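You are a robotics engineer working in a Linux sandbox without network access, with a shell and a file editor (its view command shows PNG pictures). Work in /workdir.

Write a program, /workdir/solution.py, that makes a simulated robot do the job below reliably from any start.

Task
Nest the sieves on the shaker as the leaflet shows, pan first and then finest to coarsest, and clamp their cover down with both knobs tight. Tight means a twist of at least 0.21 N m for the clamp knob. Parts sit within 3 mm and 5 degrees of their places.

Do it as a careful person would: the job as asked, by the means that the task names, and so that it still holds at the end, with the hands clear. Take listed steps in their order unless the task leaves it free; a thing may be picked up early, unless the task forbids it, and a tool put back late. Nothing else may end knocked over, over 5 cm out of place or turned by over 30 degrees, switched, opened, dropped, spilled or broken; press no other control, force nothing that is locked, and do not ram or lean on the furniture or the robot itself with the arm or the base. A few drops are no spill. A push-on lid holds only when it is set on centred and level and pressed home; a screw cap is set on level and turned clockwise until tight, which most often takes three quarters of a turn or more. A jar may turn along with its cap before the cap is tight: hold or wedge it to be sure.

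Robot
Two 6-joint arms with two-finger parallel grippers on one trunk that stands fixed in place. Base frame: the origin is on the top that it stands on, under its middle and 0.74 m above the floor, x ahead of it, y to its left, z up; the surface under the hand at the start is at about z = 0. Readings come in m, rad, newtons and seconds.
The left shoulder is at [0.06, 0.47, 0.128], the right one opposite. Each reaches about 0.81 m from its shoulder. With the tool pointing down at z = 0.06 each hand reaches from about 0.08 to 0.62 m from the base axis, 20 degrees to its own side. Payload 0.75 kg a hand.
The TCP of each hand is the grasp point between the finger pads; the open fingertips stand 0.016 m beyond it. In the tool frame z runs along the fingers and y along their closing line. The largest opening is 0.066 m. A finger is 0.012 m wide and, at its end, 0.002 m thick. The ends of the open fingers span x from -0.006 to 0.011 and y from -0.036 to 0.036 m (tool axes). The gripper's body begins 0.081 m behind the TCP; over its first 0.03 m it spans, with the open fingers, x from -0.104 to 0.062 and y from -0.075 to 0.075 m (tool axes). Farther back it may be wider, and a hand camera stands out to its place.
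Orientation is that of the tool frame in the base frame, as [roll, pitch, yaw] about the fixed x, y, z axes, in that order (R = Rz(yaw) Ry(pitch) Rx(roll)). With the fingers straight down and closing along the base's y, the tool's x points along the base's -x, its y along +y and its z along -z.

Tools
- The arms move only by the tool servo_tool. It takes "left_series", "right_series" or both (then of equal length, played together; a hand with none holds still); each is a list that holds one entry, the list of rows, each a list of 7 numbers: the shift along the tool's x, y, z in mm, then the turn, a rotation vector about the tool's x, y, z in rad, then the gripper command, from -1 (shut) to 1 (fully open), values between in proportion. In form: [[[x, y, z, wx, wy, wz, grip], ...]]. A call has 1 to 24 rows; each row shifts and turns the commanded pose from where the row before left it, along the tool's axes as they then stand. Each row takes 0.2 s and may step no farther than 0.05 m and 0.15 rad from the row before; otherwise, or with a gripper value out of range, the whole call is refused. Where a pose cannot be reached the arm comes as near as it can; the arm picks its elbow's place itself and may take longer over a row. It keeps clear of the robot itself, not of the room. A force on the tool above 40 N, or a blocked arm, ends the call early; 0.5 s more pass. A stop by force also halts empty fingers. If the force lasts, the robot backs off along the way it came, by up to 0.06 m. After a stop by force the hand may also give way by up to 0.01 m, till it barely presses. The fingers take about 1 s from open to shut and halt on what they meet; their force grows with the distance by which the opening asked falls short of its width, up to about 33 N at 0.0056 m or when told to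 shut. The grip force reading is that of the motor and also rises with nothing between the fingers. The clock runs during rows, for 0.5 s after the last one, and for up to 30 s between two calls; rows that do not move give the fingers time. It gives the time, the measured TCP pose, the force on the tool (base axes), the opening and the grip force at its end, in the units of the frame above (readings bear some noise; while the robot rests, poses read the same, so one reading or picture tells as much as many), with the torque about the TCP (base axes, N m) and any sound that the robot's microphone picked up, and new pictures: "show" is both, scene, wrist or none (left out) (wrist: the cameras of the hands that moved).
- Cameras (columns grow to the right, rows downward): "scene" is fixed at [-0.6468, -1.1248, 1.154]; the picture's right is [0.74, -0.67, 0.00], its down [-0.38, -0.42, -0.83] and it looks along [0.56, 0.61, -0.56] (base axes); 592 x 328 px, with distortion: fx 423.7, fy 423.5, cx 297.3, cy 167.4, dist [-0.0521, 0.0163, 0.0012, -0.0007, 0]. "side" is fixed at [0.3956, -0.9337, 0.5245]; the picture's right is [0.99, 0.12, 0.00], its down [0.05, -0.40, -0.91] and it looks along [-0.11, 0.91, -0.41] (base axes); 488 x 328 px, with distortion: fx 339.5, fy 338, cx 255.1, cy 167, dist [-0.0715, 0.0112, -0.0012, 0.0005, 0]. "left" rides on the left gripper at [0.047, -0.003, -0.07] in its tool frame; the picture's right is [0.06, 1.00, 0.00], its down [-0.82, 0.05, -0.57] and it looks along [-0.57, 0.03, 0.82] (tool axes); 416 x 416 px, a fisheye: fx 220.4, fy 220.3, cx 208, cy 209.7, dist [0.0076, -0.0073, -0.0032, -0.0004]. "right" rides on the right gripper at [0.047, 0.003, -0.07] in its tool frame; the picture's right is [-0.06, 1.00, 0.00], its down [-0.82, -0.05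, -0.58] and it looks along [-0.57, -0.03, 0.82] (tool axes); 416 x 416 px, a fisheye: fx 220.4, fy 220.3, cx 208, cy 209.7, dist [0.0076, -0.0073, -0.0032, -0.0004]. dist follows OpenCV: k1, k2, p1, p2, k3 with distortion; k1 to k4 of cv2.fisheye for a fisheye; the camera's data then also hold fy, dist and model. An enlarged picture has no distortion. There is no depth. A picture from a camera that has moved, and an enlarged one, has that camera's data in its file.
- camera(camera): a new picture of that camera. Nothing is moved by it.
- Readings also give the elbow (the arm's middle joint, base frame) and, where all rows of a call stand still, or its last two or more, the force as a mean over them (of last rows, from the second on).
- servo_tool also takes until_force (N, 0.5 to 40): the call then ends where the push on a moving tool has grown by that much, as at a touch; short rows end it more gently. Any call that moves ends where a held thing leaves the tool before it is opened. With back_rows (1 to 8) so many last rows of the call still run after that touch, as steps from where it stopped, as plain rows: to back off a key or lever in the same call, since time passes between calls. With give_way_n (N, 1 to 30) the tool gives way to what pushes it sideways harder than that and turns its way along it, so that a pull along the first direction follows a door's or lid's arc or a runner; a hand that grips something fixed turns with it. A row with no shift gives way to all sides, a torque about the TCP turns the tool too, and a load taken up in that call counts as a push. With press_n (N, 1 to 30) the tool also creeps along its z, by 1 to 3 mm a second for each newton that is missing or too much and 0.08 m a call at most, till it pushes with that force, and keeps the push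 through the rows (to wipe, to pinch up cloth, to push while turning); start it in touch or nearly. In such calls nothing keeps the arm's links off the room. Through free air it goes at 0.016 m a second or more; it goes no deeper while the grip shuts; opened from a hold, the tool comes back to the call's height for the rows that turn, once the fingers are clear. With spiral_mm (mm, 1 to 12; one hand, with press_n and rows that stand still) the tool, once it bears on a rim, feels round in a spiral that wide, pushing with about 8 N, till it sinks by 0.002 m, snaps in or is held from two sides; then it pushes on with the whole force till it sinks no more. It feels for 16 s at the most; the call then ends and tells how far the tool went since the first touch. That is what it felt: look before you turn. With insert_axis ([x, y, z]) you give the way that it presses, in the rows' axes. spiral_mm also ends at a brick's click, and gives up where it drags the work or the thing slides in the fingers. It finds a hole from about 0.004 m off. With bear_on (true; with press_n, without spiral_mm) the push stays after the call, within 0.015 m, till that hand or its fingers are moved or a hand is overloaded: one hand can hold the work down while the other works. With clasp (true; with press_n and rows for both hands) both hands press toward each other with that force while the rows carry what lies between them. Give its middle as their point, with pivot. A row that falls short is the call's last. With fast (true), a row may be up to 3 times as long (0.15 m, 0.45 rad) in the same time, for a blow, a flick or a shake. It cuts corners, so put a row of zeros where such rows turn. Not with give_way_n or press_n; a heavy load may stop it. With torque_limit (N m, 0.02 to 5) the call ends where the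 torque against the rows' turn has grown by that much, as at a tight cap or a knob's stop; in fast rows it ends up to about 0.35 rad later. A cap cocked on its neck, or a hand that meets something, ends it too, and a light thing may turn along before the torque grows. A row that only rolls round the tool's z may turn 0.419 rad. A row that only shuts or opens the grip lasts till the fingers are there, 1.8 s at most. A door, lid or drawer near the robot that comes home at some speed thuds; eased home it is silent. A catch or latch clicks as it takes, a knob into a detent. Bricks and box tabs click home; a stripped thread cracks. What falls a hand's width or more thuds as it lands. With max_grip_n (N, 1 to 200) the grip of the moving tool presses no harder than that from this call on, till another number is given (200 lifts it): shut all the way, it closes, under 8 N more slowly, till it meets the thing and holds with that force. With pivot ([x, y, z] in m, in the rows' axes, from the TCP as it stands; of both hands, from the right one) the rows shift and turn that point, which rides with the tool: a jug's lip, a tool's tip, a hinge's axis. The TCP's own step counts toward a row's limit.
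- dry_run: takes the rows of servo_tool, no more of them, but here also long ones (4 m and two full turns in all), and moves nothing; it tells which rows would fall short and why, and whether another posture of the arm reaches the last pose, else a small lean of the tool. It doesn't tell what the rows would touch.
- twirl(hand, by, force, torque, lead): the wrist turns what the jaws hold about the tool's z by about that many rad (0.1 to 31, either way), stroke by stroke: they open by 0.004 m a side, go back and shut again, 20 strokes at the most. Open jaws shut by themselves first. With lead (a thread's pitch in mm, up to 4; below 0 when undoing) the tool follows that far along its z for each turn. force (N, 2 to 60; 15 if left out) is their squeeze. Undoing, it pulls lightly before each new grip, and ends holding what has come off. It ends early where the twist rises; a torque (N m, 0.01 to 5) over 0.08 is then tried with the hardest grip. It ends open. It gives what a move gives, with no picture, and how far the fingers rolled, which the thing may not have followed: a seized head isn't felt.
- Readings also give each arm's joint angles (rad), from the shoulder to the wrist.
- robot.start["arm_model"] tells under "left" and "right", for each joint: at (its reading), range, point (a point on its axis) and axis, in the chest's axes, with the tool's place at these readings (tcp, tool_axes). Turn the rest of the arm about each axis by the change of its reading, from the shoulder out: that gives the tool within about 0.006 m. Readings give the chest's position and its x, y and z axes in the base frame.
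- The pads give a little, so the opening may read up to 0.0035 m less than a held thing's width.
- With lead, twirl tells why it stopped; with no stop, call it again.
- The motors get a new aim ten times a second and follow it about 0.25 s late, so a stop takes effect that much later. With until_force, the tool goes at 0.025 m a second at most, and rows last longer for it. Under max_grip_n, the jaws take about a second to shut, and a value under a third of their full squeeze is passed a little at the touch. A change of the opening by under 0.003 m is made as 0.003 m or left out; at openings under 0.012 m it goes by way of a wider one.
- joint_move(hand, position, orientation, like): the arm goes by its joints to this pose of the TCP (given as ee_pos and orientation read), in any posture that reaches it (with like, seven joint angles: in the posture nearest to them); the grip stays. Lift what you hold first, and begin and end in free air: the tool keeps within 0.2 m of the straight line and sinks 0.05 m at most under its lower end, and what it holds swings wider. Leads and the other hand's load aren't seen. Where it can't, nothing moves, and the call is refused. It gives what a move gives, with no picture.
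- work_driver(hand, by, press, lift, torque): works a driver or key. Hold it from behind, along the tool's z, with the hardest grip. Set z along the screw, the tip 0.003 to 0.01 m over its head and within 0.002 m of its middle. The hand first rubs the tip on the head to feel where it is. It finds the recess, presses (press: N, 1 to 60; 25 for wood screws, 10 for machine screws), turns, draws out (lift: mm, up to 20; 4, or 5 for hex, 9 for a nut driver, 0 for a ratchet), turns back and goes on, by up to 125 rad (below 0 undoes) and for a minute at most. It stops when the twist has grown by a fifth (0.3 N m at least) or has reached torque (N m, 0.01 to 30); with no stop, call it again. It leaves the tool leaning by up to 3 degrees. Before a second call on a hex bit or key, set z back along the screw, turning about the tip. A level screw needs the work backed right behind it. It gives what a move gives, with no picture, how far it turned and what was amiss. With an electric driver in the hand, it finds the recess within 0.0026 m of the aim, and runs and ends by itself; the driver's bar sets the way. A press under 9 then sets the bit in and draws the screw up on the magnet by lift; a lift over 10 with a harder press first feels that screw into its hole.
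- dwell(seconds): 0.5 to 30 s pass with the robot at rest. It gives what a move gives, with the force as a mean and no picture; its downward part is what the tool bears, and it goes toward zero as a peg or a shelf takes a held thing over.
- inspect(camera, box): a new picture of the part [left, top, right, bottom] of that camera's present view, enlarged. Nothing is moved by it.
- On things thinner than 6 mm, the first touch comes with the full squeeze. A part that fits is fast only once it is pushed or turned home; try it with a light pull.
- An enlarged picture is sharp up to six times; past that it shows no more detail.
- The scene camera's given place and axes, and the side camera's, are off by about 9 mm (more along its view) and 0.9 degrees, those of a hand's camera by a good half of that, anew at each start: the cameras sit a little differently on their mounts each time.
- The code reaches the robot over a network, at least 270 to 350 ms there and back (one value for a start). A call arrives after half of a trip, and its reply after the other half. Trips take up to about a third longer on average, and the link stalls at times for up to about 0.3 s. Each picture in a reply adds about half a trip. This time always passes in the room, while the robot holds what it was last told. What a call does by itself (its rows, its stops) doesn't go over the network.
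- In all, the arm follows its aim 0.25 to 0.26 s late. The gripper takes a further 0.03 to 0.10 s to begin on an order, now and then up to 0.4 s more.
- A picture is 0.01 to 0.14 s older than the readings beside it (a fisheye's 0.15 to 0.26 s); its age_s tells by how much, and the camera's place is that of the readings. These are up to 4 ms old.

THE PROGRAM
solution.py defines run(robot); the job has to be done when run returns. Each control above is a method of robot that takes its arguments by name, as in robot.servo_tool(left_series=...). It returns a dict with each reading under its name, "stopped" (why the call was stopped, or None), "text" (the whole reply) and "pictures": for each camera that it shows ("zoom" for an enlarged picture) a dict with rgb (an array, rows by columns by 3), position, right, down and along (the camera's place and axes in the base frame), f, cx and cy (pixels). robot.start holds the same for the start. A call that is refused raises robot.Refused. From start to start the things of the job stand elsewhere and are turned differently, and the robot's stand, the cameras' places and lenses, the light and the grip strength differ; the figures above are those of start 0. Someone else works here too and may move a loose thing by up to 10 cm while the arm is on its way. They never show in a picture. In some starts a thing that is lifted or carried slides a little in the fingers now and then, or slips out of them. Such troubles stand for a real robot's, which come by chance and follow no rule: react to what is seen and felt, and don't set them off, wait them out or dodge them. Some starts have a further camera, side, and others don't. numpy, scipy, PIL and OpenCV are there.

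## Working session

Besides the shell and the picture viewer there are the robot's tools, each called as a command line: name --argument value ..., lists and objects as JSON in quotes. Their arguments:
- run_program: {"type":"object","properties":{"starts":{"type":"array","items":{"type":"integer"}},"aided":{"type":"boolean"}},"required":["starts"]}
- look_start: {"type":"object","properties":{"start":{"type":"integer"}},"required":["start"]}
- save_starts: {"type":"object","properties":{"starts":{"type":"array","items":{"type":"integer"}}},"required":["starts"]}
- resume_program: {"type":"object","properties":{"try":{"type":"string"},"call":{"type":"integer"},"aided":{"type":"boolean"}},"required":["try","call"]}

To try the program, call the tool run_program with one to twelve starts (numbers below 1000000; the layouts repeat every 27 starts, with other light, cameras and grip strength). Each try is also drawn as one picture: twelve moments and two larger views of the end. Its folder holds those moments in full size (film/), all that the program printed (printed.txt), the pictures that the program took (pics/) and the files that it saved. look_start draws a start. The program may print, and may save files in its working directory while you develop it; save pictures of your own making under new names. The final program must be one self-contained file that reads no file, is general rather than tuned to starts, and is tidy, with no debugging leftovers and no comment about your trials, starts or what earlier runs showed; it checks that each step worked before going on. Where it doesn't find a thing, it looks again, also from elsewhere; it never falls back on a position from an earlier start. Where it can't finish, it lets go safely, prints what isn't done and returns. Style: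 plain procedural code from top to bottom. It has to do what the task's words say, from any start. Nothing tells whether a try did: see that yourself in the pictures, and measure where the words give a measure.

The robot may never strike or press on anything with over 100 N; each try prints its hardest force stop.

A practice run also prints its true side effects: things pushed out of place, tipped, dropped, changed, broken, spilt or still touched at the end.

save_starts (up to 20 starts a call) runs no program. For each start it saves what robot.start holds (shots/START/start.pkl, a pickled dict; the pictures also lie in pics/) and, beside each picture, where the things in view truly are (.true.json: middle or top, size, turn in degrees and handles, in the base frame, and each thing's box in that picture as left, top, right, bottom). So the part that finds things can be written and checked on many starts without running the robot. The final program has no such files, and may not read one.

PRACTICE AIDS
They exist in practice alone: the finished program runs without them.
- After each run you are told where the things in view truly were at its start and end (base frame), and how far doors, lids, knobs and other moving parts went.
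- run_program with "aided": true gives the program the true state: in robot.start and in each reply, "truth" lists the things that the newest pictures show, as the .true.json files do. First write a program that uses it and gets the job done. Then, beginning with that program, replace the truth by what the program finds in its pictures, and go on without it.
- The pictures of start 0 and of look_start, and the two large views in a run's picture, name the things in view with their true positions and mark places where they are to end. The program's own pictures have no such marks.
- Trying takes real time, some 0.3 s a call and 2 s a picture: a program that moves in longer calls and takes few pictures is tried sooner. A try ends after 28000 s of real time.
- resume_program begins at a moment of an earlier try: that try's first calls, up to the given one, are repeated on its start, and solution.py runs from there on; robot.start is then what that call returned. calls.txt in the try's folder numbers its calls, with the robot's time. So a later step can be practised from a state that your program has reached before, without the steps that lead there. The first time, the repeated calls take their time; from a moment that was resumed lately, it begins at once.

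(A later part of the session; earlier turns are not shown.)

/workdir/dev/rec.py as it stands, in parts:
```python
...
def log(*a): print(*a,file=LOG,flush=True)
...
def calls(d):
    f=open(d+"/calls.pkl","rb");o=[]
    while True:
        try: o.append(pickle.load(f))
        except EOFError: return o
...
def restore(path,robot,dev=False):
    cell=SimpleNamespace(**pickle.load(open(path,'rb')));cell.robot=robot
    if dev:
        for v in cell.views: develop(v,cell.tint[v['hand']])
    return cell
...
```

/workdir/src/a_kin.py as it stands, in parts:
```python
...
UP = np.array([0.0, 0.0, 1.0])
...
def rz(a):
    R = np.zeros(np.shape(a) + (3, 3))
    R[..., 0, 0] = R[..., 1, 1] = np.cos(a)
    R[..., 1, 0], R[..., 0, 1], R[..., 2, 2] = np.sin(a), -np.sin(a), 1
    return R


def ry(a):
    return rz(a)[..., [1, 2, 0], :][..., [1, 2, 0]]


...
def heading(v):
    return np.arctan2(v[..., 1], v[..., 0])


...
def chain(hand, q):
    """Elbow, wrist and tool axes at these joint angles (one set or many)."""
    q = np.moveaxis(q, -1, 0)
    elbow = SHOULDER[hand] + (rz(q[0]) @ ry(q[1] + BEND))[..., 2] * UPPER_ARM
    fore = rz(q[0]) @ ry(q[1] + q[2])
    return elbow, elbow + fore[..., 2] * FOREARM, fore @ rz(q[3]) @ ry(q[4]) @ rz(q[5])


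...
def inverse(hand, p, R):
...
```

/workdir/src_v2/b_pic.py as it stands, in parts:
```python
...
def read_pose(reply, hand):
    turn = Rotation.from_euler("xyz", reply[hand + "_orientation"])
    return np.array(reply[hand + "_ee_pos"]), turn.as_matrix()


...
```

```bash
cd /workdir; cat > dev/t50.py <<'E'
exec(open('/workdir/dev/env.py').read())
d='runs/029_start4';C=calls(d);cell=restore(d+'/cell_0.pkl',None)
sh=cell.things['shaker'];print(sh['p'],heading(sh['R'][:,0]),cell.leaflet,cell.errors['left'][:6])
for i,(n,k,r) in enumerate(C):
    if i<80 or isinstance(r,str) or 'left_ee_pos' not in r: continue
    q=inverse('left',*read_pose(r,'left'))+cell.errors['left'][:6]
    e,w,R=chain('left',q);F=rz(q[0])@ry(q[1]+q[2]);F2=F@rz(q[3])
    rod=sh['p']+sh['R']@[0,0.08,0]+np.linspace(0.06,0.24,50)[:,None]*UP
    loc=(rod-e)@F;j=np.hypot(loc[:,0],loc[:,1]).argmin()
    print(i,q.round(2),'wrist',w.round(3),'rod in fore',(loc[j]*1e3).round(),'lower',((rod[j]-e)@F2*1e3).round(),'z %.3f'%rod[j,2],[a[-12:] for a in r if 'leant' in a])
    if i>150: break
for s in (3,8,15,17,19,26):
    d=f'runs/029_start{s}';C=calls(d)
    for i,(n,k,r) in enumerate(C):
        if not isinstance(r,str) and any('out of reach' in a for a in r):
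            h='left' if 'left_series' in k else 'right';print(s,i,h,r[h+'_joint angles'],[C[j][0] for j in range(i-5,i+1)],k[h+'_series'])
E
python dev/t50.py
```

```text
[0.4328 0.0948 0.    ] 0.004849130861963352 [0.562 0.145] [ 0.0016  0.0037 -0.0015  0.0214  0.0313 -0.0168]
81 [-0.61  0.68  0.98 -0.12  0.85  0.08] wrist [0.496 0.163 0.298] rod in fore [ 63. -27. 247.] lower [ 66. -19. 247.] z 0.240 []
82 [-0.58  0.85  0.89 -0.39  0.9   0.72] wrist [0.529 0.163 0.233] rod in fore [  7. -43. 213.] lower [ 23. -37. 213.] z 0.240 []
83 [-0.58  0.85  0.89 -0.4   0.9   0.72] wrist [0.529 0.163 0.233] rod in fore [  7. -43. 213.] lower [ 23. -37. 213.] z 0.240 []
85 [-0.58  0.85  0.9  -0.43  0.84  0.72] wrist [0.529 0.165 0.23 ] rod in fore [  5. -44. 213.] lower [ 23. -38. 213.] z 0.240 [', up to 27 N']
86 [-0.57  0.84  0.91 -0.42  0.81  0.72] wrist [0.529 0.167 0.229] rod in fore [  5. -46. 214.] lower [ 23. -40. 214.] z 0.240 [', up to 42 N']
87 [-0.57  0.84  0.91 -0.42  0.82  0.72] wrist [0.529 0.167 0.229] rod in fore [  5. -46. 214.] lower [ 23. -40. 214.] z 0.240 ['g, up to 7 N']
88 [-0.57  0.84  0.91 -0.42  0.82  0.72] wrist [0.529 0.167 0.231] rod in fore [  6. -46. 214.] lower [ 24. -40. 214.] z 0.240 []
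89 [-0.57  0.84  0.91 -0.41  0.82  0.71] wrist [0.529 0.167 0.23 ] rod in fore [  5. -46. 214.] lower [ 23. -40. 214.] z 0.240 []
90 [-0.57  0.82  0.82 -0.37  0.93  0.65] wrist [0.529 0.166 0.271] rod in fore [ 36. -46. 216.] lower [ 50. -29. 216.] z 0.240 []
91 [-0.58  0.84  0.89 -0.4   0.86  0.69] wrist [0.528 0.162 0.233] rod in fore [  7. -42. 214.] lower [ 23. -36. 214.] z 0.240 [', up to 15 N']
92 [-0.58  0.84  0.9  -0.4   0.86  0.69] wrist [0.528 0.163 0.233] rod in fore [  7. -42. 214.] lower [ 23. -36. 214.] z 0.240 [', up to 17 N']
94 [-0.58  0.84  0.91 -0.39  0.83  0.71] wrist [0.528 0.165 0.231] rod in fore [  6. -44. 215.] lower [ 23. -38. 215.] z 0.240 [', up to 36 N']
95 [-0.58  0.83  0.92 -0.4   0.83  0.7 ] wrist [0.527 0.166 0.231] rod in fore [  7. -44. 216.] lower [ 23. -38. 216.] z 0.240 [', up to 40 N']
96 [-0.58  0.84  0.91 -0.39  0.83  0.7 ] wrist [0.527 0.166 0.232] rod in fore [  7. -44. 215.] lower [ 23. -38. 215.] z 0.240 []
97 [-0.58  0.84  0.91 -0.39  0.84  0.7 ] wrist [0.528 0.166 0.232] rod in fore [  7. -44. 215.] lower [ 23. -38. 215.] z 0.240 []
98 [-0.58  0.84  0.91 -0.38  0.83  0.7 ] wrist [0.527 0.166 0.232] rod in fore [  7. -44. 215.] lower [ 23. -38. 215.] z 0.240 []
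99 [-0.58  0.81  0.82 -0.34  0.94  0.64] wrist [0.528 0.166 0.273] rod in fore [ 38. -44. 218.] lower [ 51. -29. 218.] z 0.240 []
100 [-0.58  0.84  0.89 -0.37  0.88  0.67] wrist [0.527 0.161 0.235] rod in fore [  9. -41. 214.] lower [ 23. -34. 214.] z 0.240 [', up to 10 N']
101 [-0.58  0.84  0.89 -0.38  0.88  0.67] wrist [0.527 0.161 0.235] rod in fore [  9. -41. 214.] lower [ 23. -34. 214.] z 0.240 [', up to 11 N']
103 [-0.58  0.82  0.94 -0.36  0.8   0.64] wrist [0.525 0.167 0.232] rod in fore [  8. -44. 219.] lower [ 23. -39. 219.] z 0.240 [', up to 37 N']
104 [-0.58  0.82  0.94 -0.36  0.8   0.64] wrist [0.525 0.167 0.232] rod in fore [  8. -44. 219.] lower [ 23. -39. 219.] z 0.240 []
105 [-0.58  0.82  0.94 -0.36  0.8   0.64] wrist [0.525 0.167 0.233] rod in fore [  8. -44. 218.] lower [ 23. -38. 218.] z 0.240 []
106 [-0.58  0.82  0.94 -0.36  0.8   0.64] wrist [0.525 0.167 0.233] rod in fore [  8. -44. 218.] lower [ 23. -38. 218.] z 0.240 []
107 [-0.58  0.8   0.83 -0.32  0.92  0.59] wrist [0.526 0.167 0.279] rod in fore [ 43. -44. 220.] lower [ 55. -29. 220.] z 0.240 []
108 [-0.58  0.86  0.87 -0.38  0.91  0.71] wrist [0.53  0.162 0.234] rod in fore [  8. -43. 211.] lower [ 23. -37. 211.] z 0.240 ['g, up to 8 N']
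109 [-0.58  0.86  0.87 -0.38  0.9   0.71] wrist [0.53  0.162 0.234] rod in fore [  8. -43. 211.] lower [ 23. -37. 211.] z 0.240 [', up to 10 N']
111 [-0.58  0.85  0.89 -0.42  0.86  0.77] wrist [0.53  0.165 0.23 ] rod in fore [  5. -45. 212.] lower [ 23. -39. 212.] z 0.240 [', up to 27 N']
112 [-0.58  0.85  0.89 -0.42  0.87  0.78] wrist [0.53  0.165 0.229] rod in fore [  4. -45. 212.] lower [ 23. -39. 212.] z 0.240 [', up to 32 N']
113 [-0.57  0.85  0.9  -0.43  0.85  0.79] wrist [0.53  0.166 0.229] rod in fore [  4. -45. 213.] lower [ 23. -39. 213.] z 0.240 [', up to 41 N']
114 [-0.57  0.85  0.9  -0.43  0.85  0.79] wrist [0.53  0.166 0.229] rod in fore [  4. -45. 213.] lower [ 23. -39. 213.] z 0.240 []
115 [-0.57  0.85  0.9  -0.43  0.87  0.79] wrist [0.53  0.166 0.229] rod in fore [  5. -46. 213.] lower [ 23. -39. 213.] z 0.240 []
116 [-0.57  0.85  0.9  -0.43  0.87  0.79] wrist [0.53  0.166 0.229] rod in fore [  5. -45. 213.] lower [ 23. -39. 213.] z 0.240 []
117 [-0.57  0.83  0.8  -0.39  0.97  0.73] wrist [0.53  0.165 0.27 ] rod in fore [ 35. -45. 215.] lower [ 49. -29. 215.] z 0.240 []
118 [-0.58  0.85  0.88 -0.38  0.9   0.75] wrist [0.53  0.163 0.233] rod in fore [  7. -43. 212.] lower [ 23. -37. 212.] z 0.240 ['g, up to 7 N']
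119 [-0.58  0.85  0.88 -0.39  0.9   0.75] wrist [0.53  0.163 0.233] rod in fore [  7. -43. 212.] lower [ 23. -37. 212.] z 0.240 [', up to 12 N']
121 [-0.57  0.85  0.9  -0.42  0.85  0.77] wrist [0.53  0.166 0.229] rod in fore [  4. -46. 213.] lower [ 23. -40. 213.] z 0.240 [', up to 30 N']
122 [-0.57  0.85  0.91 -0.43  0.85  0.77] wrist [0.53  0.167 0.228] rod in fore [  3. -46. 213.] lower [ 22. -40. 213.] z 0.240 [', up to 31 N']
123 [-0.57  0.85  0.9  -0.44  0.87  0.78] wrist [0.531 0.167 0.227] rod in fore [  3. -47. 212.] lower [ 23. -42. 212.] z 0.240 [', up to 37 N']
124 [-0.57  0.85  0.9  -0.44  0.87  0.78] wrist [0.532 0.167 0.227] rod in fore [  3. -47. 212.] lower [ 23. -42. 212.] z 0.240 []
125 [-0.57  0.85  0.9  -0.44  0.87  0.78] wrist [0.531 0.167 0.227] rod in fore [  3. -47. 212.] lower [ 23. -42. 212.] z 0.240 ['g, up to 5 N']
126 [-0.57  0.85  0.9  -0.44  0.86  0.78] wrist [0.531 0.167 0.227] rod in fore [  3. -47. 212.] lower [ 23. -41. 212.] z 0.240 []
127 [-0.57  0.82  0.81 -0.4   0.97  0.73] wrist [0.531 0.168 0.268] rod in fore [ 34. -47. 215.] lower [ 49. -31. 215.] z 0.240 []
128 [-0.58  0.84  0.91 -0.4   0.88  0.76] wrist [0.527 0.165 0.231] rod in fore [  7. -44. 215.] lower [ 23. -38. 215.] z 0.240 ['g, up to 6 N']
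129 [-0.58  0.84  0.91 -0.4   0.88  0.76] wrist [0.527 0.165 0.231] rod in fore [  7. -43. 215.] lower [ 23. -38. 215.] z 0.240 ['g, up to 8 N']
131 [-0.57  0.85  0.89 -0.42  0.86  0.78] wrist [0.531 0.166 0.229] rod in fore [  4. -46. 212.] lower [ 23. -40. 212.] z 0.240 [', up to 19 N']
132 [-0.57  0.85  0.9  -0.44  0.86  0.8 ] wrist [0.531 0.166 0.228] rod in fore [  4. -46. 212.] lower [ 23. -40. 212.] z 0.240 [', up to 35 N']
133 [-0.57  0.85  0.9  -0.44  0.86  0.8 ] wrist [0.531 0.166 0.228] rod in fore [  4. -46. 212.] lower [ 23. -40. 212.] z 0.240 []
134 [-0.57  0.85  0.9  -0.45  0.86  0.8 ] wrist [0.531 0.166 0.228] rod in fore [  4. -46. 212.] lower [ 23. -40. 212.] z 0.240 []
135 [-0.57  0.85  0.9  -0.45  0.87  0.8 ] wrist [0.531 0.166 0.228] rod in fore [  4. -46. 212.] lower [ 23. -40. 212.] z 0.240 []
136 [-0.57  0.82  0.81 -0.41  0.96  0.74] wrist [0.531 0.167 0.268] rod in fore [ 34. -46. 215.] lower [ 50. -29. 215.] z 0.240 []
137 [-0.58  0.86  0.87 -0.39  0.91  0.76] wrist [0.53  0.162 0.233] rod in fore [  7. -43. 211.] lower [ 23. -37. 211.] z 0.240 ['g, up to 6 N']
138 [-0.58  0.85  0.87 -0.39  0.91  0.76] wrist [0.53  0.162 0.233] rod in fore [  7. -43. 212.] lower [ 23. -37. 212.] z 0.240 ['g, up to 9 N']
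140 [-0.57  0.85  0.9  -0.44  0.86  0.82] wrist [0.531 0.166 0.227] rod in fore [  3. -46. 212.] lower [ 22. -40. 212.] z 0.240 [', up to 25 N']
141 [-0.57  0.86  0.9  -0.44  0.87  0.83] wrist [0.533 0.168 0.226] rod in fore [  2. -48. 211.] lower [ 22. -43. 211.] z 0.240 [', up to 28 N']
142 [-0.56  0.88  0.91 -0.44  0.86  0.83] wrist [0.535 0.17  0.211] rod in fore [  1. -50. 209.] lower [ 22. -45. 209.] z 0.229 [', up to 36 N']
143 [-0.56  0.87  0.91 -0.44  0.86  0.83] wrist [0.535 0.17  0.212] rod in fore [  2. -51. 209.] lower [ 23. -45. 209.] z 0.229 []
144 [-0.56  0.87  0.91 -0.44  0.86  0.84] wrist [0.535 0.17  0.212] rod in fore [ -1. -50. 209.] lower [ 20. -46. 209.] z 0.233 []
145 [-0.56  0.87  0.91 -0.44  0.85  0.83] wrist [0.535 0.17  0.212] rod in fore [ -1. -50. 209.] lower [ 20. -46. 209.] z 0.233 []
146 [-0.56  0.84  0.83 -0.4   0.96  0.77] wrist [0.535 0.17  0.254] rod in fore [ 23. -51. 213.] lower [ 41. -38. 213.] z 0.240 []
147 [-0.58  0.85  0.88 -0.41  0.9   0.79] wrist [0.53  0.164 0.231] rod in fore [  6. -44. 212.] lower [ 23. -38. 212.] z 0.240 ['g, up to 9 N']
148 [-0.58  0.85  0.89 -0.42  0.9   0.79] wrist [0.53  0.164 0.231] rod in fore [  6. -44. 212.] lower [ 23. -38. 212.] z 0.240 [', up to 12 N']
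150 [-0.56  0.9   0.87 -0.42  0.88  0.84] wrist [0.54  0.169 0.207] rod in fore [  1. -52. 204.] lower [ 22. -47. 204.] z 0.225 [', up to 16 N']
151 [-0.56  0.94  0.88 -0.44  0.85  0.85] wrist [0.541 0.168 0.185] rod in fore [ -2. -52. 201.] lower [ 21. -48. 201.] z 0.211 []
3 342 right [0.873, 0.415, 0.0, 1.056, 0.127, 0.96, -0.162] ['servo_tool', 'servo_tool', 'dwell', 'camera', 'inspect', 'servo_tool'] [[[0.0, 0.0, 0.0, 0.0, 0.0, 0.0, 0.33333333333333326], [0.0, 0.0, 0.0, 0.0, 0.0, 0.0, 0.33333333333333326]]]
8 343 right [0.796, 0.122, 0.0, 1.504, -0.002, 0.782, 0.009] ['servo_tool', 'servo_tool', 'dwell', 'camera', 'inspect', 'servo_tool'] [[[0.0, 0.0, 0.0, 0.0, 0.0, 0.0, 0.33333333333333326], [0.0, 0.0, 0.0, 0.0, 0.0, 0.0, 0.33333333333333326]]]
15 343 left [0.614, 0.159, 0.0, 1.703, 1.173, 0.897, -1.541] ['servo_tool', 'dwell', 'camera', 'joint_move', 'servo_tool', 'servo_tool'] [[[0.0, 0.0, 0.0, 0.0, 0.0, 0.0, 0.48484848484848486], [0.0, 0.0, 0.0, 0.0, 0.0, 0.0, 0.48484848484848486]]]
17 379 right [0.843, 0.394, 0.0, 1.098, 0.225, 0.929, -0.279] ['servo_tool', 'servo_tool', 'dwell', 'camera', 'inspect', 'servo_tool'] [[[0.0, 0.0, 0.0, 0.0, 0.0, 0.0, 0.33333333333333326], [0.0, 0.0, 0.0, 0.0, 0.0, 0.0, 0.33333333333333326]]]
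19 322 left [0.698, 0.393, 0.0, 1.096, 0.347, 1.265, -0.904] ['servo_tool', 'servo_tool', 'servo_tool', 'dwell', 'camera', 'servo_tool'] [[[0.0, 0.0, 0.0, 0.0, 0.0, 0.0, 0.48484848484848486], [0.0, 0.0, 0.0, 0.0, 0.0, 0.0, 0.48484848484848486]]]
19 348 left [0.688, 0.41, 0.0, 1.073, 0.374, 1.295, -0.955] ['servo_tool', 'servo_tool', 'servo_tool', 'dwell', 'camera', 'servo_tool'] [[[0.0, 0.0, 0.0, 0.0, 0.0, 0.0, 0.48484848484848486], [0.0, 0.0, 0.0, 0.0, 0.0, 0.0, 0.48484848484848486]]]
26 359 right [0.859, 0.393, 0.0, 1.025, 0.012, 1.178, 0.035] ['servo_tool', 'servo_tool', 'dwell', 'camera', 'inspect', 'servo_tool'] [[[0.0, 0.0, 0.0, 0.0, 0.0, 0.0, 0.33333333333333326], [0.0, 0.0, 0.0, 0.0, 0.0, 0.0, 0.33333333333333326]]]
```

```bash
cd /workdir; cat > dev/t51.py <<'E'
exec(open('/workdir/dev/env.py').read())
for s in (3,8,15,17,19,26):
    d=f'runs/029_start{s}';C=calls(d)
    for i,(n,k,r) in enumerate(C):
        if not isinstance(r,str) and any('out of reach' in a for a in r):
            h='left' if 'left_series' in k else 'right';print(s,i)
            for j in range(i-6,i+5):
                if not isinstance(C[j][2],str) and h+'_ee_pos' in C[j][2]: print('   ',j,C[j][0],[a for a in C[j][1] if a in('press_n',)],C[j][2][h+'_ee_pos'],np.delete(C[j][2][h+'_joint angles'],2),C[j][2][h+'_wrist_torque'],C[j][2][h+'_gripper_width'],(C[j][2]['stopped'] or '')[:50])
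E
python dev/t51.py
```

```text
3 342
    336 servo_tool [] [0.431, 0.0051, 0.2646] [ 0.866  0.4    1.068  0.155  0.948 -0.202] [-0.13, -0.04, 0.01] 0.027 
    337 servo_tool [] [0.4318, 0.0062, 0.2594] [ 0.867  0.436  1.007  0.147  1.019 -0.195] [0.26, -0.2, 0.02] 0.027 
    338 servo_tool ['press_n'] [0.4322, 0.0065, 0.2576] [ 0.874  0.415  1.058  0.127  0.958 -0.164] [0.27, -0.02, 0.09] 0.027 
    339 dwell [] [0.4322, 0.0065, 0.2576] [ 0.874  0.415  1.056  0.127  0.958 -0.164] [0.21, -0.01, 0.07] 0.027 
    342 servo_tool [] [0.4323, 0.0064, 0.2579] [ 0.873  0.415  1.056  0.127  0.96  -0.162] [0.05, -0.11, -0.04] 0.044 
    343 dwell [] [0.4323, 0.0064, 0.2579] [ 0.873  0.415  1.056  0.127  0.96  -0.164] [0.04, -0.11, -0.05] 0.044 
    344 servo_tool [] [0.4323, 0.0065, 0.2579] [ 0.873  0.415  1.056  0.127  0.96  -0.164] [-0.08, -0.05, 0.04] 0.064 
    345 joint_move [] [0.4319, 0.0062, 0.2576] [ 0.873  0.415  1.056  0.127  0.963 -0.164] [-0.08, 0.05, 0.0] 0.064 
    346 servo_tool [] [0.4319, 0.0048, 0.2985] [ 0.873  0.442  0.878  0.113  1.112 -0.148] [0.08, -0.07, 0.08] 0.064 
8 343
    337 servo_tool [] [0.431, -0.0911, 0.2639] [ 0.806  0.126  1.466 -0.035  0.815  0.061] [-0.26, 0.23, 0.1] 0.0289 
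    338 servo_tool [] [0.4307, -0.0919, 0.2543] [ 0.808  0.147  1.45  -0.042  0.859  0.072] [0.26, -0.08, 0.13] 0.0289 
    339 servo_tool ['press_n'] [0.4307, -0.0921, 0.2535] [ 0.796  0.122  1.506 -0.003  0.777  0.01 ] [0.1, -0.06, -0.14] 0.0289 
    340 dwell [] [0.4307, -0.0921, 0.2535] [ 0.796  0.122  1.506 -0.002  0.778  0.009] [0.05, -0.08, -0.17] 0.0289 
    343 servo_tool [] [0.4306, -0.0923, 0.2537] [ 0.796  0.122  1.504 -0.002  0.782  0.009] [0.1, -0.08, 0.0] 0.0437 
    344 dwell [] [0.4306, -0.0923, 0.2537] [ 0.796  0.122  1.504 -0.002  0.782  0.009] [0.11, -0.11, 0.01] 0.0437 
    345 servo_tool [] [0.4304, -0.0925, 0.2535] [ 0.796  0.122  1.504 -0.002  0.784  0.009] [0.08, -0.09, -0.01] 0.0636 
    346 joint_move [] [0.4304, -0.0925, 0.2536] [ 0.796  0.122  1.504 -0.002  0.784  0.009] [-0.01, 0.02, 0.0] 0.0636 
    347 servo_tool [] [0.4291, -0.0928, 0.2952] [0.794 0.122 1.365 0.005 0.925 0.002] [0.09, -0.12, -0.1] 0.0636 
15 343
    337 servo_tool [] [0.3784, 0.068, 0.2553] [ 0.641  0.122  1.637  0.997  0.904 -1.386] [-0.01, 0.34, -1.13] 0.0372 
    338 servo_tool ['press_n'] [0.3823, 0.0669, 0.2413] [ 0.639  0.131  1.688  1.066  0.85  -1.497] [-0.02, 0.01, -0.48] 0.0387 stopped in row 5 (left hand): it sank and bears ag
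    339 dwell [] [0.3823, 0.0669, 0.2414] [ 0.639  0.131  1.688  1.066  0.85  -1.497] [0.0, 0.05, -0.49] 0.0385 
    341 joint_move [] [0.3823, 0.0669, 0.2414] [ 0.639  0.131  1.688  1.066  0.85  -1.504] [-0.17, 0.14, -0.49] 0.0385 
    342 servo_tool [] [0.3826, 0.0668, 0.2346] [ 0.614  0.159  1.703  1.171  0.895 -1.536] [-0.15, -0.07, -0.66] 0.0385 
    343 servo_tool [] [0.3825, 0.0667, 0.2348] [ 0.614  0.159  1.703  1.173  0.897 -1.541] [0.08, -0.03, 0.08] 0.0493 
    344 dwell [] [0.3825, 0.0667, 0.2349] [ 0.614  0.159  1.703  1.173  0.897 -1.541] [0.09, 0.0, 0.06] 0.0493 
    345 servo_tool [] [0.3823, 0.0667, 0.2354] [ 0.613  0.159  1.703  1.176  0.897 -1.543] [0.06, -0.01, 0.1] 0.066 
    346 joint_move [] [0.3823, 0.0669, 0.2351] [ 0.613  0.159  1.703  1.175  0.897 -1.543] [-0.06, 0.15, -0.02] 0.066 
    347 servo_tool [] [0.3824, 0.0666, 0.2739] [ 0.614  0.133  1.606  1.087  0.953 -1.405] [-0.11, -0.09, 0.04] 0.066 
17 379
    373 servo_tool [] [0.4329, 0.0021, 0.2696] [ 0.843  0.408  1.035  0.213  0.991 -0.251] [-0.2, 0.15, -0.05] 0.0269 
    374 servo_tool [] [0.4326, 0.0032, 0.2614] [ 0.85   0.443  0.983  0.188  1.056 -0.237] [0.1, -0.09, 0.07] 0.0269 
    375 servo_tool ['press_n'] [0.4329, 0.0023, 0.2586] [ 0.843  0.394  1.1    0.227  0.929 -0.283] [0.3, -0.12, 0.12] 0.0269 
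    376 dwell [] [0.4329, 0.0023, 0.2586] [ 0.843  0.394  1.1    0.227  0.93  -0.281] [0.31, -0.02, 0.1] 0.0269 
    379 servo_tool [] [0.4334, 0.0022, 0.2594] [ 0.843  0.394  1.098  0.225  0.929 -0.279] [-0.16, 0.08, -0.05] 0.044 
    380 dwell [] [0.4332, 0.0023, 0.2593] [ 0.843  0.394  1.098  0.225  0.929 -0.279] [-0.07, 0.0, -0.06] 0.044 
    381 servo_tool [] [0.4333, 0.0019, 0.259] [ 0.843  0.394  1.098  0.223  0.929 -0.279] [0.12, -0.05, -0.01] 0.0638 
    382 joint_move [] [0.4333, 0.002, 0.259] [ 0.843  0.394  1.098  0.223  0.93  -0.279] [-0.14, 0.05, 0.0] 0.0638 
    383 servo_tool [] [0.433, 0.0004, 0.2986] [ 0.841  0.415  0.93   0.201  1.073 -0.248] [0.09, -0.05, 0.05] 0.0638 
19 322
    316 servo_tool [] [0.4331, 0.0689, 0.2631] [ 0.71   0.499  0.798  0.309  1.527 -0.789] [0.22, 0.0, -0.07] 0.0354 
    317 servo_tool [] [0.4329, 0.0692, 0.269] [ 0.71   0.497  0.782  0.309  1.538 -0.785] [-0.1, -0.08, -0.05] 0.0354 
    318 servo_tool [] [0.4341, 0.0684, 0.2679] [ 0.71   0.497  0.785  0.309  1.527 -0.787] [0.17, 0.14, 0.08] 0.0354 
    319 servo_tool ['press_n'] [0.433, 0.0702, 0.2322] [ 0.702  0.393  1.1    0.347  1.265 -0.904] [-0.08, -0.05, 0.16] 0.0357 
    320 dwell [] [0.433, 0.0702, 0.2322] [ 0.702  0.393  1.1    0.347  1.267 -0.904] [-0.08, -0.09, 0.22] 0.0357 
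    322 servo_tool [] [0.4345, 0.0711, 0.2332] [ 0.698  0.393  1.096  0.347  1.265 -0.904] [-0.08, -0.04, 0.01] 0.0486 
    323 dwell [] [0.4343, 0.0712, 0.2332] [ 0.698  0.393  1.096  0.347  1.265 -0.904] [-0.1, -0.07, 0.01] 0.0486 
    324 servo_tool [] [0.4368, 0.0718, 0.234] [ 0.695  0.393  1.096  0.347  1.26  -0.904] [-0.06, -0.07, -0.07] 0.0654 
    325 joint_move [] [0.4367, 0.0719, 0.234] [ 0.695  0.393  1.096  0.347  1.26  -0.904] [0.11, 0.1, -0.01] 0.0654 
    326 servo_tool [] [0.4367, 0.0719, 0.2746] [ 0.695  0.421  0.913  0.333  1.407 -0.852] [-0.1, -0.05, -0.12] 0.0657 
19 348
    343 servo_tool [] [0.4342, 0.0697, 0.2654] [ 0.71   0.476  0.833  0.304  1.492 -0.812] [0.22, 0.11, 0.1] 0.0354 
    344 servo_tool [] [0.4332, 0.0703, 0.2648] [ 0.71   0.471  0.845  0.304  1.487 -0.813] [0.23, 0.13, 0.06] 0.0354 
    345 servo_tool ['press_n'] [0.4341, 0.0707, 0.232] [ 0.689  0.408  1.077  0.372  1.293 -0.956] [-0.01, 0.33, 0.84] 0.036 
    346 dwell [] [0.4341, 0.0706, 0.232] [ 0.689  0.408  1.075  0.372  1.293 -0.956] [0.0, 0.33, 0.85] 0.036 
    348 servo_tool [] [0.4354, 0.0714, 0.2329] [ 0.688  0.41   1.073  0.374  1.295 -0.955] [-0.06, -0.05, 0.01] 0.0489 
    349 dwell [] [0.4351, 0.0715, 0.2329] [ 0.688  0.41   1.072  0.374  1.297 -0.955] [-0.08, -0.07, -0.02] 0.0489 
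    350 servo_tool [] [0.4372, 0.0722, 0.2335] [ 0.684  0.408  1.072  0.374  1.293 -0.955] [-0.07, -0.03, -0.04] 0.0657 
    351 joint_move [] [0.4372, 0.0722, 0.2336] [ 0.684  0.408  1.072  0.374  1.293 -0.955] [0.12, 0.05, -0.01] 0.066 
    352 servo_tool [] [0.4367, 0.0741, 0.2735] [ 0.684  0.433  0.895  0.354  1.435 -0.897] [-0.11, -0.08, -0.1] 0.066 
26 359
    353 servo_tool [] [0.4289, -0.0385, 0.2648] [ 0.838  0.374  1.04   0.08   1.168 -0.094] [0.06, 0.06, 0.03] 0.0278 
    354 servo_tool [] [0.4295, -0.0376, 0.2625] [ 0.84   0.415  0.963  0.075  1.248 -0.087] [0.08, -0.14, 0.08] 0.0278 
    355 servo_tool ['press_n'] [0.43, -0.0365, 0.2572] [0.859 0.393 1.025 0.016 1.178 0.035] [0.23, 0.08, 0.11] 0.0268 
    356 dwell [] [0.43, -0.0365, 0.2572] [0.859 0.393 1.025 0.016 1.18  0.035] [0.11, 0.14, 0.08] 0.0268 
    359 servo_tool [] [0.4303, -0.0366, 0.2577] [0.859 0.393 1.025 0.012 1.178 0.035] [-0.08, 0.09, 0.02] 0.0438 
    360 dwell [] [0.4303, -0.0366, 0.2576] [0.859 0.393 1.026 0.012 1.178 0.035] [-0.07, 0.11, 0.03] 0.0438 
    361 servo_tool [] [0.4297, -0.0362, 0.2576] [0.859 0.393 1.026 0.017 1.178 0.035] [0.07, -0.12, 0.02] 0.0638 
    362 joint_move [] [0.4302, -0.0366, 0.2576] [0.859 0.393 1.026 0.014 1.178 0.035] [-0.07, 0.05, 0.05] 0.0638 
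    363 servo_tool [] [0.4291, -0.0365, 0.2974] [0.859 0.435 0.822 0.017 1.339 0.035] [-0.02, -0.17, 0.09] 0.0638 
```

```bash
cd /workdir; grep -v "^      k" runs/029_start15/log.txt | cut -c1-220 | sed -n '1,140p' | awk 'NR<=14 || /bar|TROUBLE|stopped|SAVED|placed|spiral/ || NR>95' | head -90; grep -v "^      k" runs/029_start26/log.txt | cut -c1-220 | awk 'NR<=13 || /knob|TROUBLE|stopped/' | head -32;  grep -v "^      k" runs/029_start24/log.txt | cut -c1-220 | awk 'NR<=13 || /knob|TROUBLE|stopped/' | head -22
```

```text
survey bar [0.2489 0.0417] 0.67 0.69
survey blue [0.1533 0.3074] 0.21 0.55
survey green [0.1231 0.0222] 0.42 0.75
survey yellow [0.4074 0.2109] 0.42 0.68
survey orange [ 0.1628 -0.3054] 0.11 0.7
survey red [0.1492 0.1762] 0.33 0.73
survey cover [0.3753 0.3884] 0.45 0.65
survey pan [ 0.4628 -0.2772] 0.7 0.61
survey knob 1 [ 0.3284 -0.1751] 0.72 0.58
survey knob 2 [ 0.4202 -0.1634] 0.67 0.48
SAVED 0 call 78 clock None
SAVED 1 call 78 clock None
pan right merit 0.0234 tilt 15.0 stop None call 78
   hover pan [-5.1 10.3 -0.9] 0.06 93
TROUBLE the pan is not where it was call 83
   placed pan [ 0.3  0.4 67. ] lean 0.9 0.85 98
SAVED 2 call 120 clock None
   placed blue [-0.1 -0.7 88.7] lean 0.5 0.78 137
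SAVED 3 call 146 clock None
   placed green [ -0.7   0.1 111.2] lean 0.2 0.8 161
SAVED 4 call 171 clock None
   placed yellow [  0.2  -0.5 133.1] lean 0.4 0.83 147
SAVED 5 call 201 clock None
   placed orange [  0.4   0.5 154.6] lean 0.3 0.8 139
SAVED 6 call 227 clock None
call 237 stopped: stopped in row 6 (left hand): the held thing left the tool; the commanded pose is now the measured one
TROUBLE the left arm fell short: stopped in row 6 (left hand): the held thing left the tool; the commanded pose is now the measured one call 237
   placed red [ -0.9  -1.4 177. ] lean 0.4 0.83 147
SAVED 7 call 274 clock None
   centred [0.5 1.9 0.4]
   placed cover [ -0.4   0.6 202.1] lean 0.3 0.75 85
SAVED 8 call 303 clock None
bar left merit 0.0028 tilt 40.0 stop None call 303
   hover bar [-0.3 -0.3 -1. ] 0.91 121
   load [  2.5  -0.4 -10.9] turn [ 8.1 -0.3  0. ] 0.86 82 width 0.0357
   load [  0.    7.5 -19.1] turn [14.9  1.1 -1.3] 0.83 75 width 0.0365
   above [-1.  -0.6  4.3] [0.2447 0.2439]
call 324 stopped: stopped in row 5 (left hand): it sank and bears again, or is held from two sides; the commanded pose is now the measured one
   spiral [('the left tool went since the first touch', [-0.0013, -0.0027, -0.0091])] stopped in row 5 (left hand): it sank and bears again, or is held from two sides; the commanded pose is now the measured one
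   load [ 0.6  2.6 14.7] turn [-5.5 -0.7  1. ] 0.74 78 width 0.0385
   down [ 0.2 -0.3 36.6] [0.2374 0.2569]
   load [ 2.2 -4.2  0.2] turn [ 0.  -1.3  0.2] 0.74 74 width 0.037
   above [-1.3 -0.6  5.3] [0.2453 0.2452]
call 338 stopped: stopped in row 5 (left hand): it sank and bears again, or is held from two sides; the commanded pose is now the measured one
   spiral [('the left tool went since the first touch', [0.004, -0.0013, -0.0136])] stopped in row 5 (left hand): it sank and bears again, or is held from two sides; the commanded pose is now the measured one
   load [-0.4  3.1 -8.1] turn [ 3.5 -4.  -1. ] 0.82 78 width 0.0385
   down [ 2.9  1.2 15. ] [0.2283 0.2228]
TROUBLE the left arm fell short: out of reach call 343
bar right merit 0.0222 tilt 25.0 stop None call 347
   hover bar [-2.1 -0.4  1.6] 0.23 135
TROUBLE the bar is not where it was call 351
   look_for bar [0.351  0.2687 0.    ] 0.22 0.14
   look_for bar [0.5875 0.1016 0.    ] 0.08 0.18
TROUBLE the bar was not found call 403
   look_for bar [ 0.3602  0.2878 -0.    ] 0.21 0.21
   look_for bar [0.5867 0.1028 0.    ] 0.08 0.2
TROUBLE the bar was not found call 456
   look_for bar [0.3603 0.2871 0.    ] 0.22 0.18
   look_for bar [0.5844 0.1026 0.    ] 0.08 0.18
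TROUBLE the bar was not found call 509
   look_for bar [ 0.3608  0.2943 -0.    ] 0.22 0.18
   look_for bar [0.5941 0.1039 0.    ] 0.08 0.19
TROUBLE the bar was not found call 562
   look_for bar [0.358  0.2929 0.    ] 0.21 0.17
   look_for bar [0.5858 0.1036 0.    ] 0.08 0.2
TROUBLE the bar was not found call 615
   look_for bar [0.3591 0.2915 0.    ] 0.21 0.17
   look_for bar [ 0.5928  0.1055 -0.    ] 0.08 0.21
TROUBLE the bar was not found call 668
survey bar [ 0.2011 -0.0075] 0.74 0.73
survey blue [0.2539 0.4334] 0.27 0.58
survey green [ 0.3607 -0.2286] 0.33 0.73
survey yellow [0.4467 0.2868] 0.37 0.7
survey orange [ 0.1723 -0.2613] 0.3 0.84
survey red [0.2647 0.157 ] 0.41 0.8
survey cover [0.4387 0.4471] 0.61 0.75
survey pan [ 0.5107 -0.2289] 0.69 0.61
survey knob 1 [ 0.1594 -0.1438] 0.83 0.83
survey knob 2 [0.5915 0.0147] 0.72 0.58
SAVED 0 call 83 clock None
SAVED 1 call 83 clock None
pan right merit 0.0270 tilt 40.0 stop None call 83
knob 1 right merit 0.0289 tilt 30.0 stop None call 335
   hover knob 1 [ 0.8 -1.  -0.1] 0.69 30
TROUBLE the right arm fell short: out of reach call 359
knob 1 right merit 0.0282 tilt 35.0 stop None call 363
   hover knob 1 [ 0.  -0.7 -0.1] 0.78 61
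   placed knob 1 [  0.9 -78.6 228.4] lean 1.3 0.76 61
knob 2 left merit 0.0050 tilt 40.0 stop None call 389
   hover knob 2 [ 0.9 -0.5  0. ] 0.71 30
TROUBLE the knob 2 cannot be set there as it is held call 404
TROUBLE the knob 2 cannot be set there as it is held call 406
TROUBLE the knob 2 cannot be set there as it is held call 407
TROUBLE the knob 2 cannot be set there as it is held call 408
TROUBLE the knob 2 cannot be set there as it is held call 409
TROUBLE the knob 2 cannot be set there as it is held call 410
TROUBLE the knob 2 cannot be set there as it is held call 411
TROUBLE the knob 2 cannot be set there as it is held call 412
TROUBLE the knob 2 cannot be set there as it is held call 413
TROUBLE the knob 2 cannot be set there as it is held call 414
TROUBLE the knob 2 cannot be set there as it is held call 415
survey bar [ 0.4963 -0.1897] 0.77 0.62
survey blue [0.2797 0.4003] 0.23 0.53
survey green [ 0.2109 -0.0053] 0.44 0.75
survey yellow [0.4288 0.2322] 0.4 0.66
survey orange [ 0.3434 -0.4186] 0.28 0.8
survey red [0.2601 0.1587] 0.42 0.77
survey cover [0.4721 0.3927] 0.45 0.59
survey pan [ 0.4878 -0.4021] 0.73 0.73
survey knob 1 [ 0.4194 -0.1172] 0.82 0.68
survey knob 2 [0.5303 0.0703] 0.38 0.33
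   look_for knob 2 [ 0.5306  0.07   -0.    ] 0.55 0.49
SAVED 0 call 90 clock None
SAVED 1 call 90 clock None
TROUBLE the pan is not where it was call 95
knob 1 right merit 0.0276 tilt 30.0 stop None call 365
   hover knob 1 [ 0.9 -0.2 -0.3] 0.73 30
   placed knob 1 [  2.9 -76.2 227.6] lean 6.5 0.68 30
TROUBLE the knob 2 is out of reach call 392
TROUBLE the knob 2 is out of reach call 395
TROUBLE the knob 2 is out of reach call 397
TROUBLE the knob 2 is out of reach call 400
TROUBLE the knob 2 is out of reach call 402
```

```bash
cd /workdir; cat > dev/t52.py <<'E'
exec(open('/workdir/dev/env.py').read())
import re
for d in sys.argv[1:]:
    C=calls(d);marks={int(m[2]):int(m[1]) for m in re.finditer(r'SAVED (\d+) call (\d+)',open(d+'/log.txt').read())}
    print('==',d);sh=None;last=None
    for i,(n,k,r) in enumerate(C):
        if isinstance(r,str): continue
        t=r.get('truth') or []
        for x in t:
            if 'shaker' in x['name']: sh=np.array(x['centre'])
        if t:
            o=sorted([x for x in t if x['centre'][2]>0.06 and 'leaf' not in x['name'] and 'shaker' not in x['name'] and np.linalg.norm(np.array(x['centre'][:2])-sh[:2])<0.02],key=lambda x:x['centre'][2]) if sh is not None else []
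            last=' '.join('%s:%d,%d'%(x['name'].split()[-1][:2]+str(round(x['centre'][2]*1e3)),*np.round((np.array(x['centre'])-sh)[:2]*1e3))+('/%d'%x['tilt'] if x.get('tilt') else '') for x in o)
        if i in marks and marks[i] in (4,7,8,9,11,13,14): print(marks[i],i,last)
    print('end',last,sh)
E
python dev/t52.py runs/029_start{2,3,8,9,12,13,15,17,19,24,26}; python - <<'E'
exec(open('/workdir/dev/env.py').read())
print(calls('/workdir/runs/029_start3')[0][2]['truth'])
E
```

```text
== runs/029_start2
4 166 
7 288 
8 318 
9 347 
11 400 
13 520 
14 579 
end  None
== runs/029_start3
4 166 
7 259 
8 290 
9 318 
11 439 
13 553 
14 698 
end  None
== runs/029_start8
4 175 
7 259 
8 293 
9 319 
11 399 
13 531 
14 585 
end  None
== runs/029_start9
4 165 
7 270 
8 296 
9 331 
11 392 
13 520 
14 573 
end  None
== runs/029_start12
4 230 
7 317 
8 346 
9 370 
11 450 
13 560 
14 672 
end  None
== runs/029_start13
4 171 
7 264 
8 291 
9 317 
11 416 
13 546 
14 631 
end  None
== runs/029_start15
4 171 
7 274 
8 303 
end  None
== runs/029_start17
4 195 
7 305 
8 331 
9 356 
end  None
== runs/029_start19
4 173 
7 268 
8 300 
9 376 
11 431 
13 545 
14 634 
end  None
== runs/029_start24
4 198 
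7 285 
8 316 
9 365 
end  None
== runs/029_start26
4 185 
7 278 
8 309 
9 335 
end  None
[{'name': 'catch pan', 'centre': [0.515, -0.152, 0.015], 'size': [0.102, 0.102, 0.03], 'yaw': 122.0, 'tilt': 0, 'foot_top_z': [0.0, 0.03]}, {'name': 'nesting sieve', 'centre': [0.233, 0.548, 0.015], 'size': [0.102, 0.102, 0.03], 'yaw': 47.0, 'tilt': 0, 'foot_top_z': [0.0, 0.03]}, {'name': 'nesting sieve', 'centre': [0.271, -0.132, 0.015], 'size': [0.102, 0.102, 0.03], 'yaw': 60.0, 'tilt': 0, 'foot_top_z': [0.0, 0.03]}, {'name': 'nesting sieve', 'centre': [0.378, 0.278, 0.015], 'size': [0.102, 0.102, 0.03], 'yaw': 23.0, 'tilt': 0, 'foot_top_z': [0.0, 0.03]}, {'name': 'nesting sieve', 'centre': [0.299, -0.393, 0.015], 'size': [0.102, 0.102, 0.03], 'yaw': -6.0, 'tilt': 0, 'foot_top_z': [0.0, 0.03]}, {'name': 'nesting sieve', 'centre': [0.203, 0.226, 0.015], 'size': [0.102, 0.102, 0.03], 'yaw': -89.0, 'tilt': 0, 'foot_top_z': [0.0, 0.03]}, {'name': 'nest cover', 'centre': [0.426, 0.416, 0.015], 'size': [0.102, 0.102, 0.029], 'yaw': 93.0, 'tilt': 0, 'foot_top_z': [0.0, 0.029]}, {'name': 'clamp bar', 'centre': [0.184, 0.082, 0.006], 'size': [0.192, 0.036, 0.012], 'yaw': 144.0, 'tilt': 0, 'foot_top_z': [0.0, 0.012]}, {'name': 'clamp knob', 'centre': [0.406, -0.163, 0.011], 'size': [0.03, 0.03, 0.021], 'yaw': -38.0, 'tilt': 0, 'foot_top_z': [0.0, 0.021]}, {'name': 'clamp knob', 'centre': [0.137, -0.149, 0.011], 'size': [0.03, 0.03, 0.021], 'yaw': -132.0, 'tilt': 0, 'foot_top_z': [0.0, 0.021]}]
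```

```bash
cd /workdir; cat > dev/t52.py <<'E'
exec(open('/workdir/dev/env.py').read())
import re
for d in sys.argv[1:]:
    C=calls(d);txt=open(d+'/log.txt').read();marks={int(m[2]):int(m[1]) for m in re.finditer(r'SAVED (\d+) call (\d+)',txt)}
    c=restore(d+'/cell_0.pkl',None).things['shaker']['p'];sh=np.array([round((c[0]-0.335)/0.05)*0.05+0.335,round((c[1]+0.06)/0.05)*0.05-0.06,0])
    print('==',d,sh,'mine',((c-sh)*1e3).round(1));last=None
    for i,(n,k,r) in enumerate(C):
        if isinstance(r,str): continue
        t=r.get('truth') or []
        if t:
            o=sorted([x for x in t if x['centre'][2]>0.06 and 'leaf' not in x['name'] and np.linalg.norm(np.array(x['centre'][:2])-sh[:2])<0.02],key=lambda x:x['centre'][2])
            last=' '.join('%s:%d,%d'%(x['name'].split()[-1][:1]+str(round(x['centre'][2]*1e3)),*np.round((np.array(x['centre'])-sh)[:2]*1e3))+('/%d'%x['tilt'] if x.get('tilt') else '') for x in o)
        if i in marks and marks[i] in (8,9,11,13,14): print(marks[i],i,last)
    print('   mine',[m[1] for m in re.finditer(r'placed (?:pan|blue|green|yellow|orange|red|cover) \[\s*(\S+\s+\S+)',txt)])
E
python dev/t52.py runs/029_start{2,3,8,9,12,13,15,17,19,24,26}
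```

```text
== runs/029_start2 [0.435 0.04  0.   ] mine [-7.3 -2.8  0. ]
8 318 p82:0,-1 s104:0,-1 s126:1,-1 s148:1,-1 s170:1,-1 s192:1,-2 c217:1,-2
9 347 p82:0,-1 s104:0,-1 s126:1,0 s148:1,-1 s170:1,-1 s192:1,-1 c217:2,-1 b217:0,-1
11 400 p82:0,-1 s104:0,-1 s126:1,0 s148:1,-1 s170:1,-1 s192:1,-1 c217:2,-1 b217:0,-1
13 520 p82:0,-1 s104:0,-1 s126:1,0 s148:1,0 s170:1,-1 s192:1,-1 c216:1,0 b217:-1,0
14 579 p82:0,-1 s104:0,-1 s126:1,0 s148:0,0 s170:1,-1 s192:1,-1 c216:1,0 b217:-1,0
   mine ['0.2 -0.8', '0.2 -0.8', '0.1  -0.1', '-0.4  -0.2', '-0.6  -0.1', '0.   -0.7', '0.3  -1.1']
== runs/029_start3 [0.435 0.09  0.   ] mine [ 2.9 -5.4  0. ]
8 290 p82:0,0 s104:0,0 s126:0,0 s148:0,0 s170:1,0 s192:0,0 c217:0,-1
9 318 p82:0,0 s104:0,0 s126:0,0 s148:0,0 s170:-1,0 s192:-3,0 c217:-4,-1 b217:-1,0
11 439 p82:0,0 s104:0,0 s126:0,0 s148:0,0 s170:-1,0 s192:-3,0 c217:-4,-1 b217:-1,0
13 553 p82:0,0 s104:0,0 s126:0,0 s148:0,0 s170:-1,0 s192:-3,0 c217:-4,-1 b217:-1,0
14 698 p82:0,0 s104:0,0 s126:0,0 s148:0,0 s170:-1,0 s192:-3,0 c216:-4,0 b216:-1,0
   mine ['0.  -0.3', '-0.2 -1.', '0.6  -0.4', '-0.2   0.6', '-0.    0.2', '-0.4   0.3', '-0.3  -0.3']
== runs/029_start8 [ 0.435 -0.01   0.   ] mine [ 2.  -6.1 -0. ]
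8 293 p82:0,0 s104:0,-1 s126:0,-1 s148:0,0 s170:0,-1 s192:0,-1 c217:0,-1
9 319 p82:0,0 s104:0,-1 s126:0,-1 s148:0,0 s170:0,-1 s192:0,-1 c217:0,-1 b217:0,1
11 399 p82:0,0 s104:0,-1 s126:0,-1 s148:0,0 s170:0,-1 s192:0,-1 c217:0,-1 b217:0,1
13 531 p82:0,0 s104:0,-1 s126:0,-1 s148:0,0 s170:0,-1 s192:0,-1 c216:0,-1 b217:0,0
14 585 p82:0,0 s104:0,-1 s126:0,-1 s148:0,0 s170:-1,-1 s192:0,-1 c216:-1,-1 b216:0,0
   mine ['0.5 -0.4', '0.5  0.5', '-0.1  -0.8', '-1.3  -1.2', '-0.3  -1.', '-1.5   0.1', '-0.7   0.7']
== runs/029_start9 [0.435 0.09  0.   ] mine [ 3.3 -1.8  0. ]
8 296 p82:1,0 s104:0,1 s126:0,1 s148:0,0 s170:0,0 s192:0,-1 c217:1,0
9 331 p82:1,0 s104:0,1 s126:0,1 s148:0,0 s170:0,0 s192:0,-1 c217:1,0 b217:-1,1
11 392 p82:1,0 s104:0,1 s126:0,1 s148:0,0 s170:0,0 s192:0,-1 c217:1,0 b217:-1,-1
13 520 p82:1,0 s104:0,1 s126:0,1 s148:0,0 s170:0,0 s192:0,0 c216:1,0 b217:-1,0
14 573 p82:1,0 s104:0,1 s126:0,1 s148:0,0 s170:0,0 s191:0,0 c216:1,0 b216:-1,-1
   mine ['-1.1 -0.7', '1.   0.6', '-1.3   0.3', '0.2  -0.7', '1.2  -0.9', '-1.2  -0.4', '0.7   0.']
== runs/029_start12 [0.385 0.04  0.   ] mine [-2.8 -1.4  0. ]
8 346 p82:-1,1 s104:-1,1 s126:-1,1 s148:-2,1 s170:-2,0 s192:-2,1 c217:-2,1
9 370 p82:-1,1 s104:-1,1 s126:-1,1 s148:-2,1 s170:-2,0 s192:-2,1 c217:-2,1 b217:-1,1
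11 450 p82:-1,1 s104:-1,1 s126:-1,1 s148:-2,1 s170:-2,0 s192:-2,1 c217:-2,1 b217:-1,1
13 560 p82:-1,1 s104:-1,1 s126:-1,1 s148:-2,0 s170:-2,0/1 s192:-2,1/1 c216:-2,2/1 b217:-1,1/1
14 672 p82:-1,0 s104:-1,1 s126:-1,0 s148:-2,0 s170:-2,-1 s191:-2,0 c216:-2,1 b216:-1,1
   mine ['2.   2.2', '0.3 -0.2', '0.6 -1.8', '1.7   2.5', '1.4  -0.7', '-0.8   0.5', '0.6   1.8', '-0.1  -2.4', '-1.4   0.3']
== runs/029_start13 [ 0.335 -0.06   0.   ] mine [-0.5  0.1  0. ]
8 291 p82:0,0 s104:0,-1 s126:1,-1 s148:0,-1 s170:1,0 s192:0,-1 c217:0,-1
9 317 p82:0,0 s104:0,-1 s126:1,-1 s148:0,-1 s170:1,0 s192:0,-1 c217:0,-1 b217:0,-1
11 416 p82:0,0 s104:0,-1 s126:1,-1 s148:0,-1 s170:1,0 s192:0,-1 c217:0,-1 b217:0,1
13 546 p82:0,0 s104:0,-1 s126:0,-1 s148:0,-1 s170:1,0 s192:0,0 c216:0,0/1 b217:0,1/1
14 631 p82:0,0 s104:0,-1 s126:0,-1 s148:0,-1 s170:0,0 s192:0,-1 c216:0,-1 b216:-1,1
   mine ['-0.6 -0.6', '0.3  0.', '-0.6  -0.2', '-0.3   0.2', '0.4   0.4', '0.4  -0.3', '-0.4   0.2']
== runs/029_start15 [ 0.385 -0.01   0.   ] mine [1.5 0.2 0. ]
8 303 p82:0,-1 s104:0,-1 s126:0,-1 s148:-1,-1 s170:0,-1 s192:-1,-1 c217:0,0
   mine ['0.3  0.4', '-0.1 -0.7', '-0.7   0.1', '0.2  -0.5', '0.4   0.5', '-0.9  -1.4', '-0.4   0.6']
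== runs/029_start17 [0.435 0.09  0.   ] mine [-5.  -0.3  0. ]
8 331 p82:0,0 s104:1,0 s126:1,-1 s148:1,-1 s170:0,0 s192:0,0 c217:0,0
9 356 p82:0,0 s104:1,0 s126:1,0 s148:0,0 s170:-1,1 s192:-1,2 c217:-2,2 b217:0,0
   mine ['-0.1 -0.8', '-0.3  0.9', '1.5  -0.2', '0.8  -1.', '-0.2  -0.2', '0.7  -0.4', '0.1  -0.']
== runs/029_start19 [0.435 0.04  0.   ] mine [3.  3.5 0. ]
8 300 p82:0,0 s104:1,0 s126:2,0 s148:2,0 s170:1,0 s192:0,1 c217:0,-1
9 376 p82:0,0 s104:1,0 s126:1,1 s148:0,1 s170:0,1 s192:-1,1 c217:-1,2 b217:1,0
11 431 p82:0,0 s104:1,0 s126:1,1 s148:0,1 s170:0,1 s192:-1,1 c217:-1,2 b217:1,0
13 545 p82:0,0 s104:1,0 s126:1,1 s148:0,1 s170:0,1 s192:-1,1 c217:-1,2 b217:1,0
14 634 p82:0,0 s104:1,0 s126:1,1 s148:0,1 s170:0,2 s192:-2,2 c216:-2,2 b216:0,1
   mine ['-0.2 -0.5', '0.3  0.5', '0.2   0.7', '-0.2   0.2', '1.9  -0.5', '1.4  -0.9', '0.9  -1.1']
== runs/029_start24 [0.435 0.04  0.   ] mine [-2.3  5.7  0. ]
8 316 p82:0,0 s104:0,0 s126:0,0 s148:0,-1 s170:-1,0 s192:-1,0 c217:-1,0
9 365 p82:0,0 s104:0,1 s126:-1,1 s148:-1,0 s170:-2,0 s192:-3,1 c217:-3,1 b217:-1,1
   mine ['0.4  0.5', '1.5 -0.3', '1.   -0.3', '-0.1  -0.8', '0.8   0.', '0.2  -0.7', '0.   -0.1']
== runs/029_start26 [0.435 0.04  0.   ] mine [-7.3 -1.9 -0. ]
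8 309 p82:1,0 s104:1,0 s126:1,1 s148:1,0 s170:0,0 s192:0,0 c217:0,0
9 335 p82:1,0 s104:1,0 s126:1,0 s148:1,0 s170:0,1 s192:0,1 c217:-1,1 b217:0,1
   mine ['-0.1 -0.7', '1.6 -0.', '1.7  -0.3', '-0.2   0.2', '0.8   0.7', '-0.5  -0.2', '-0.8   0.2']
```

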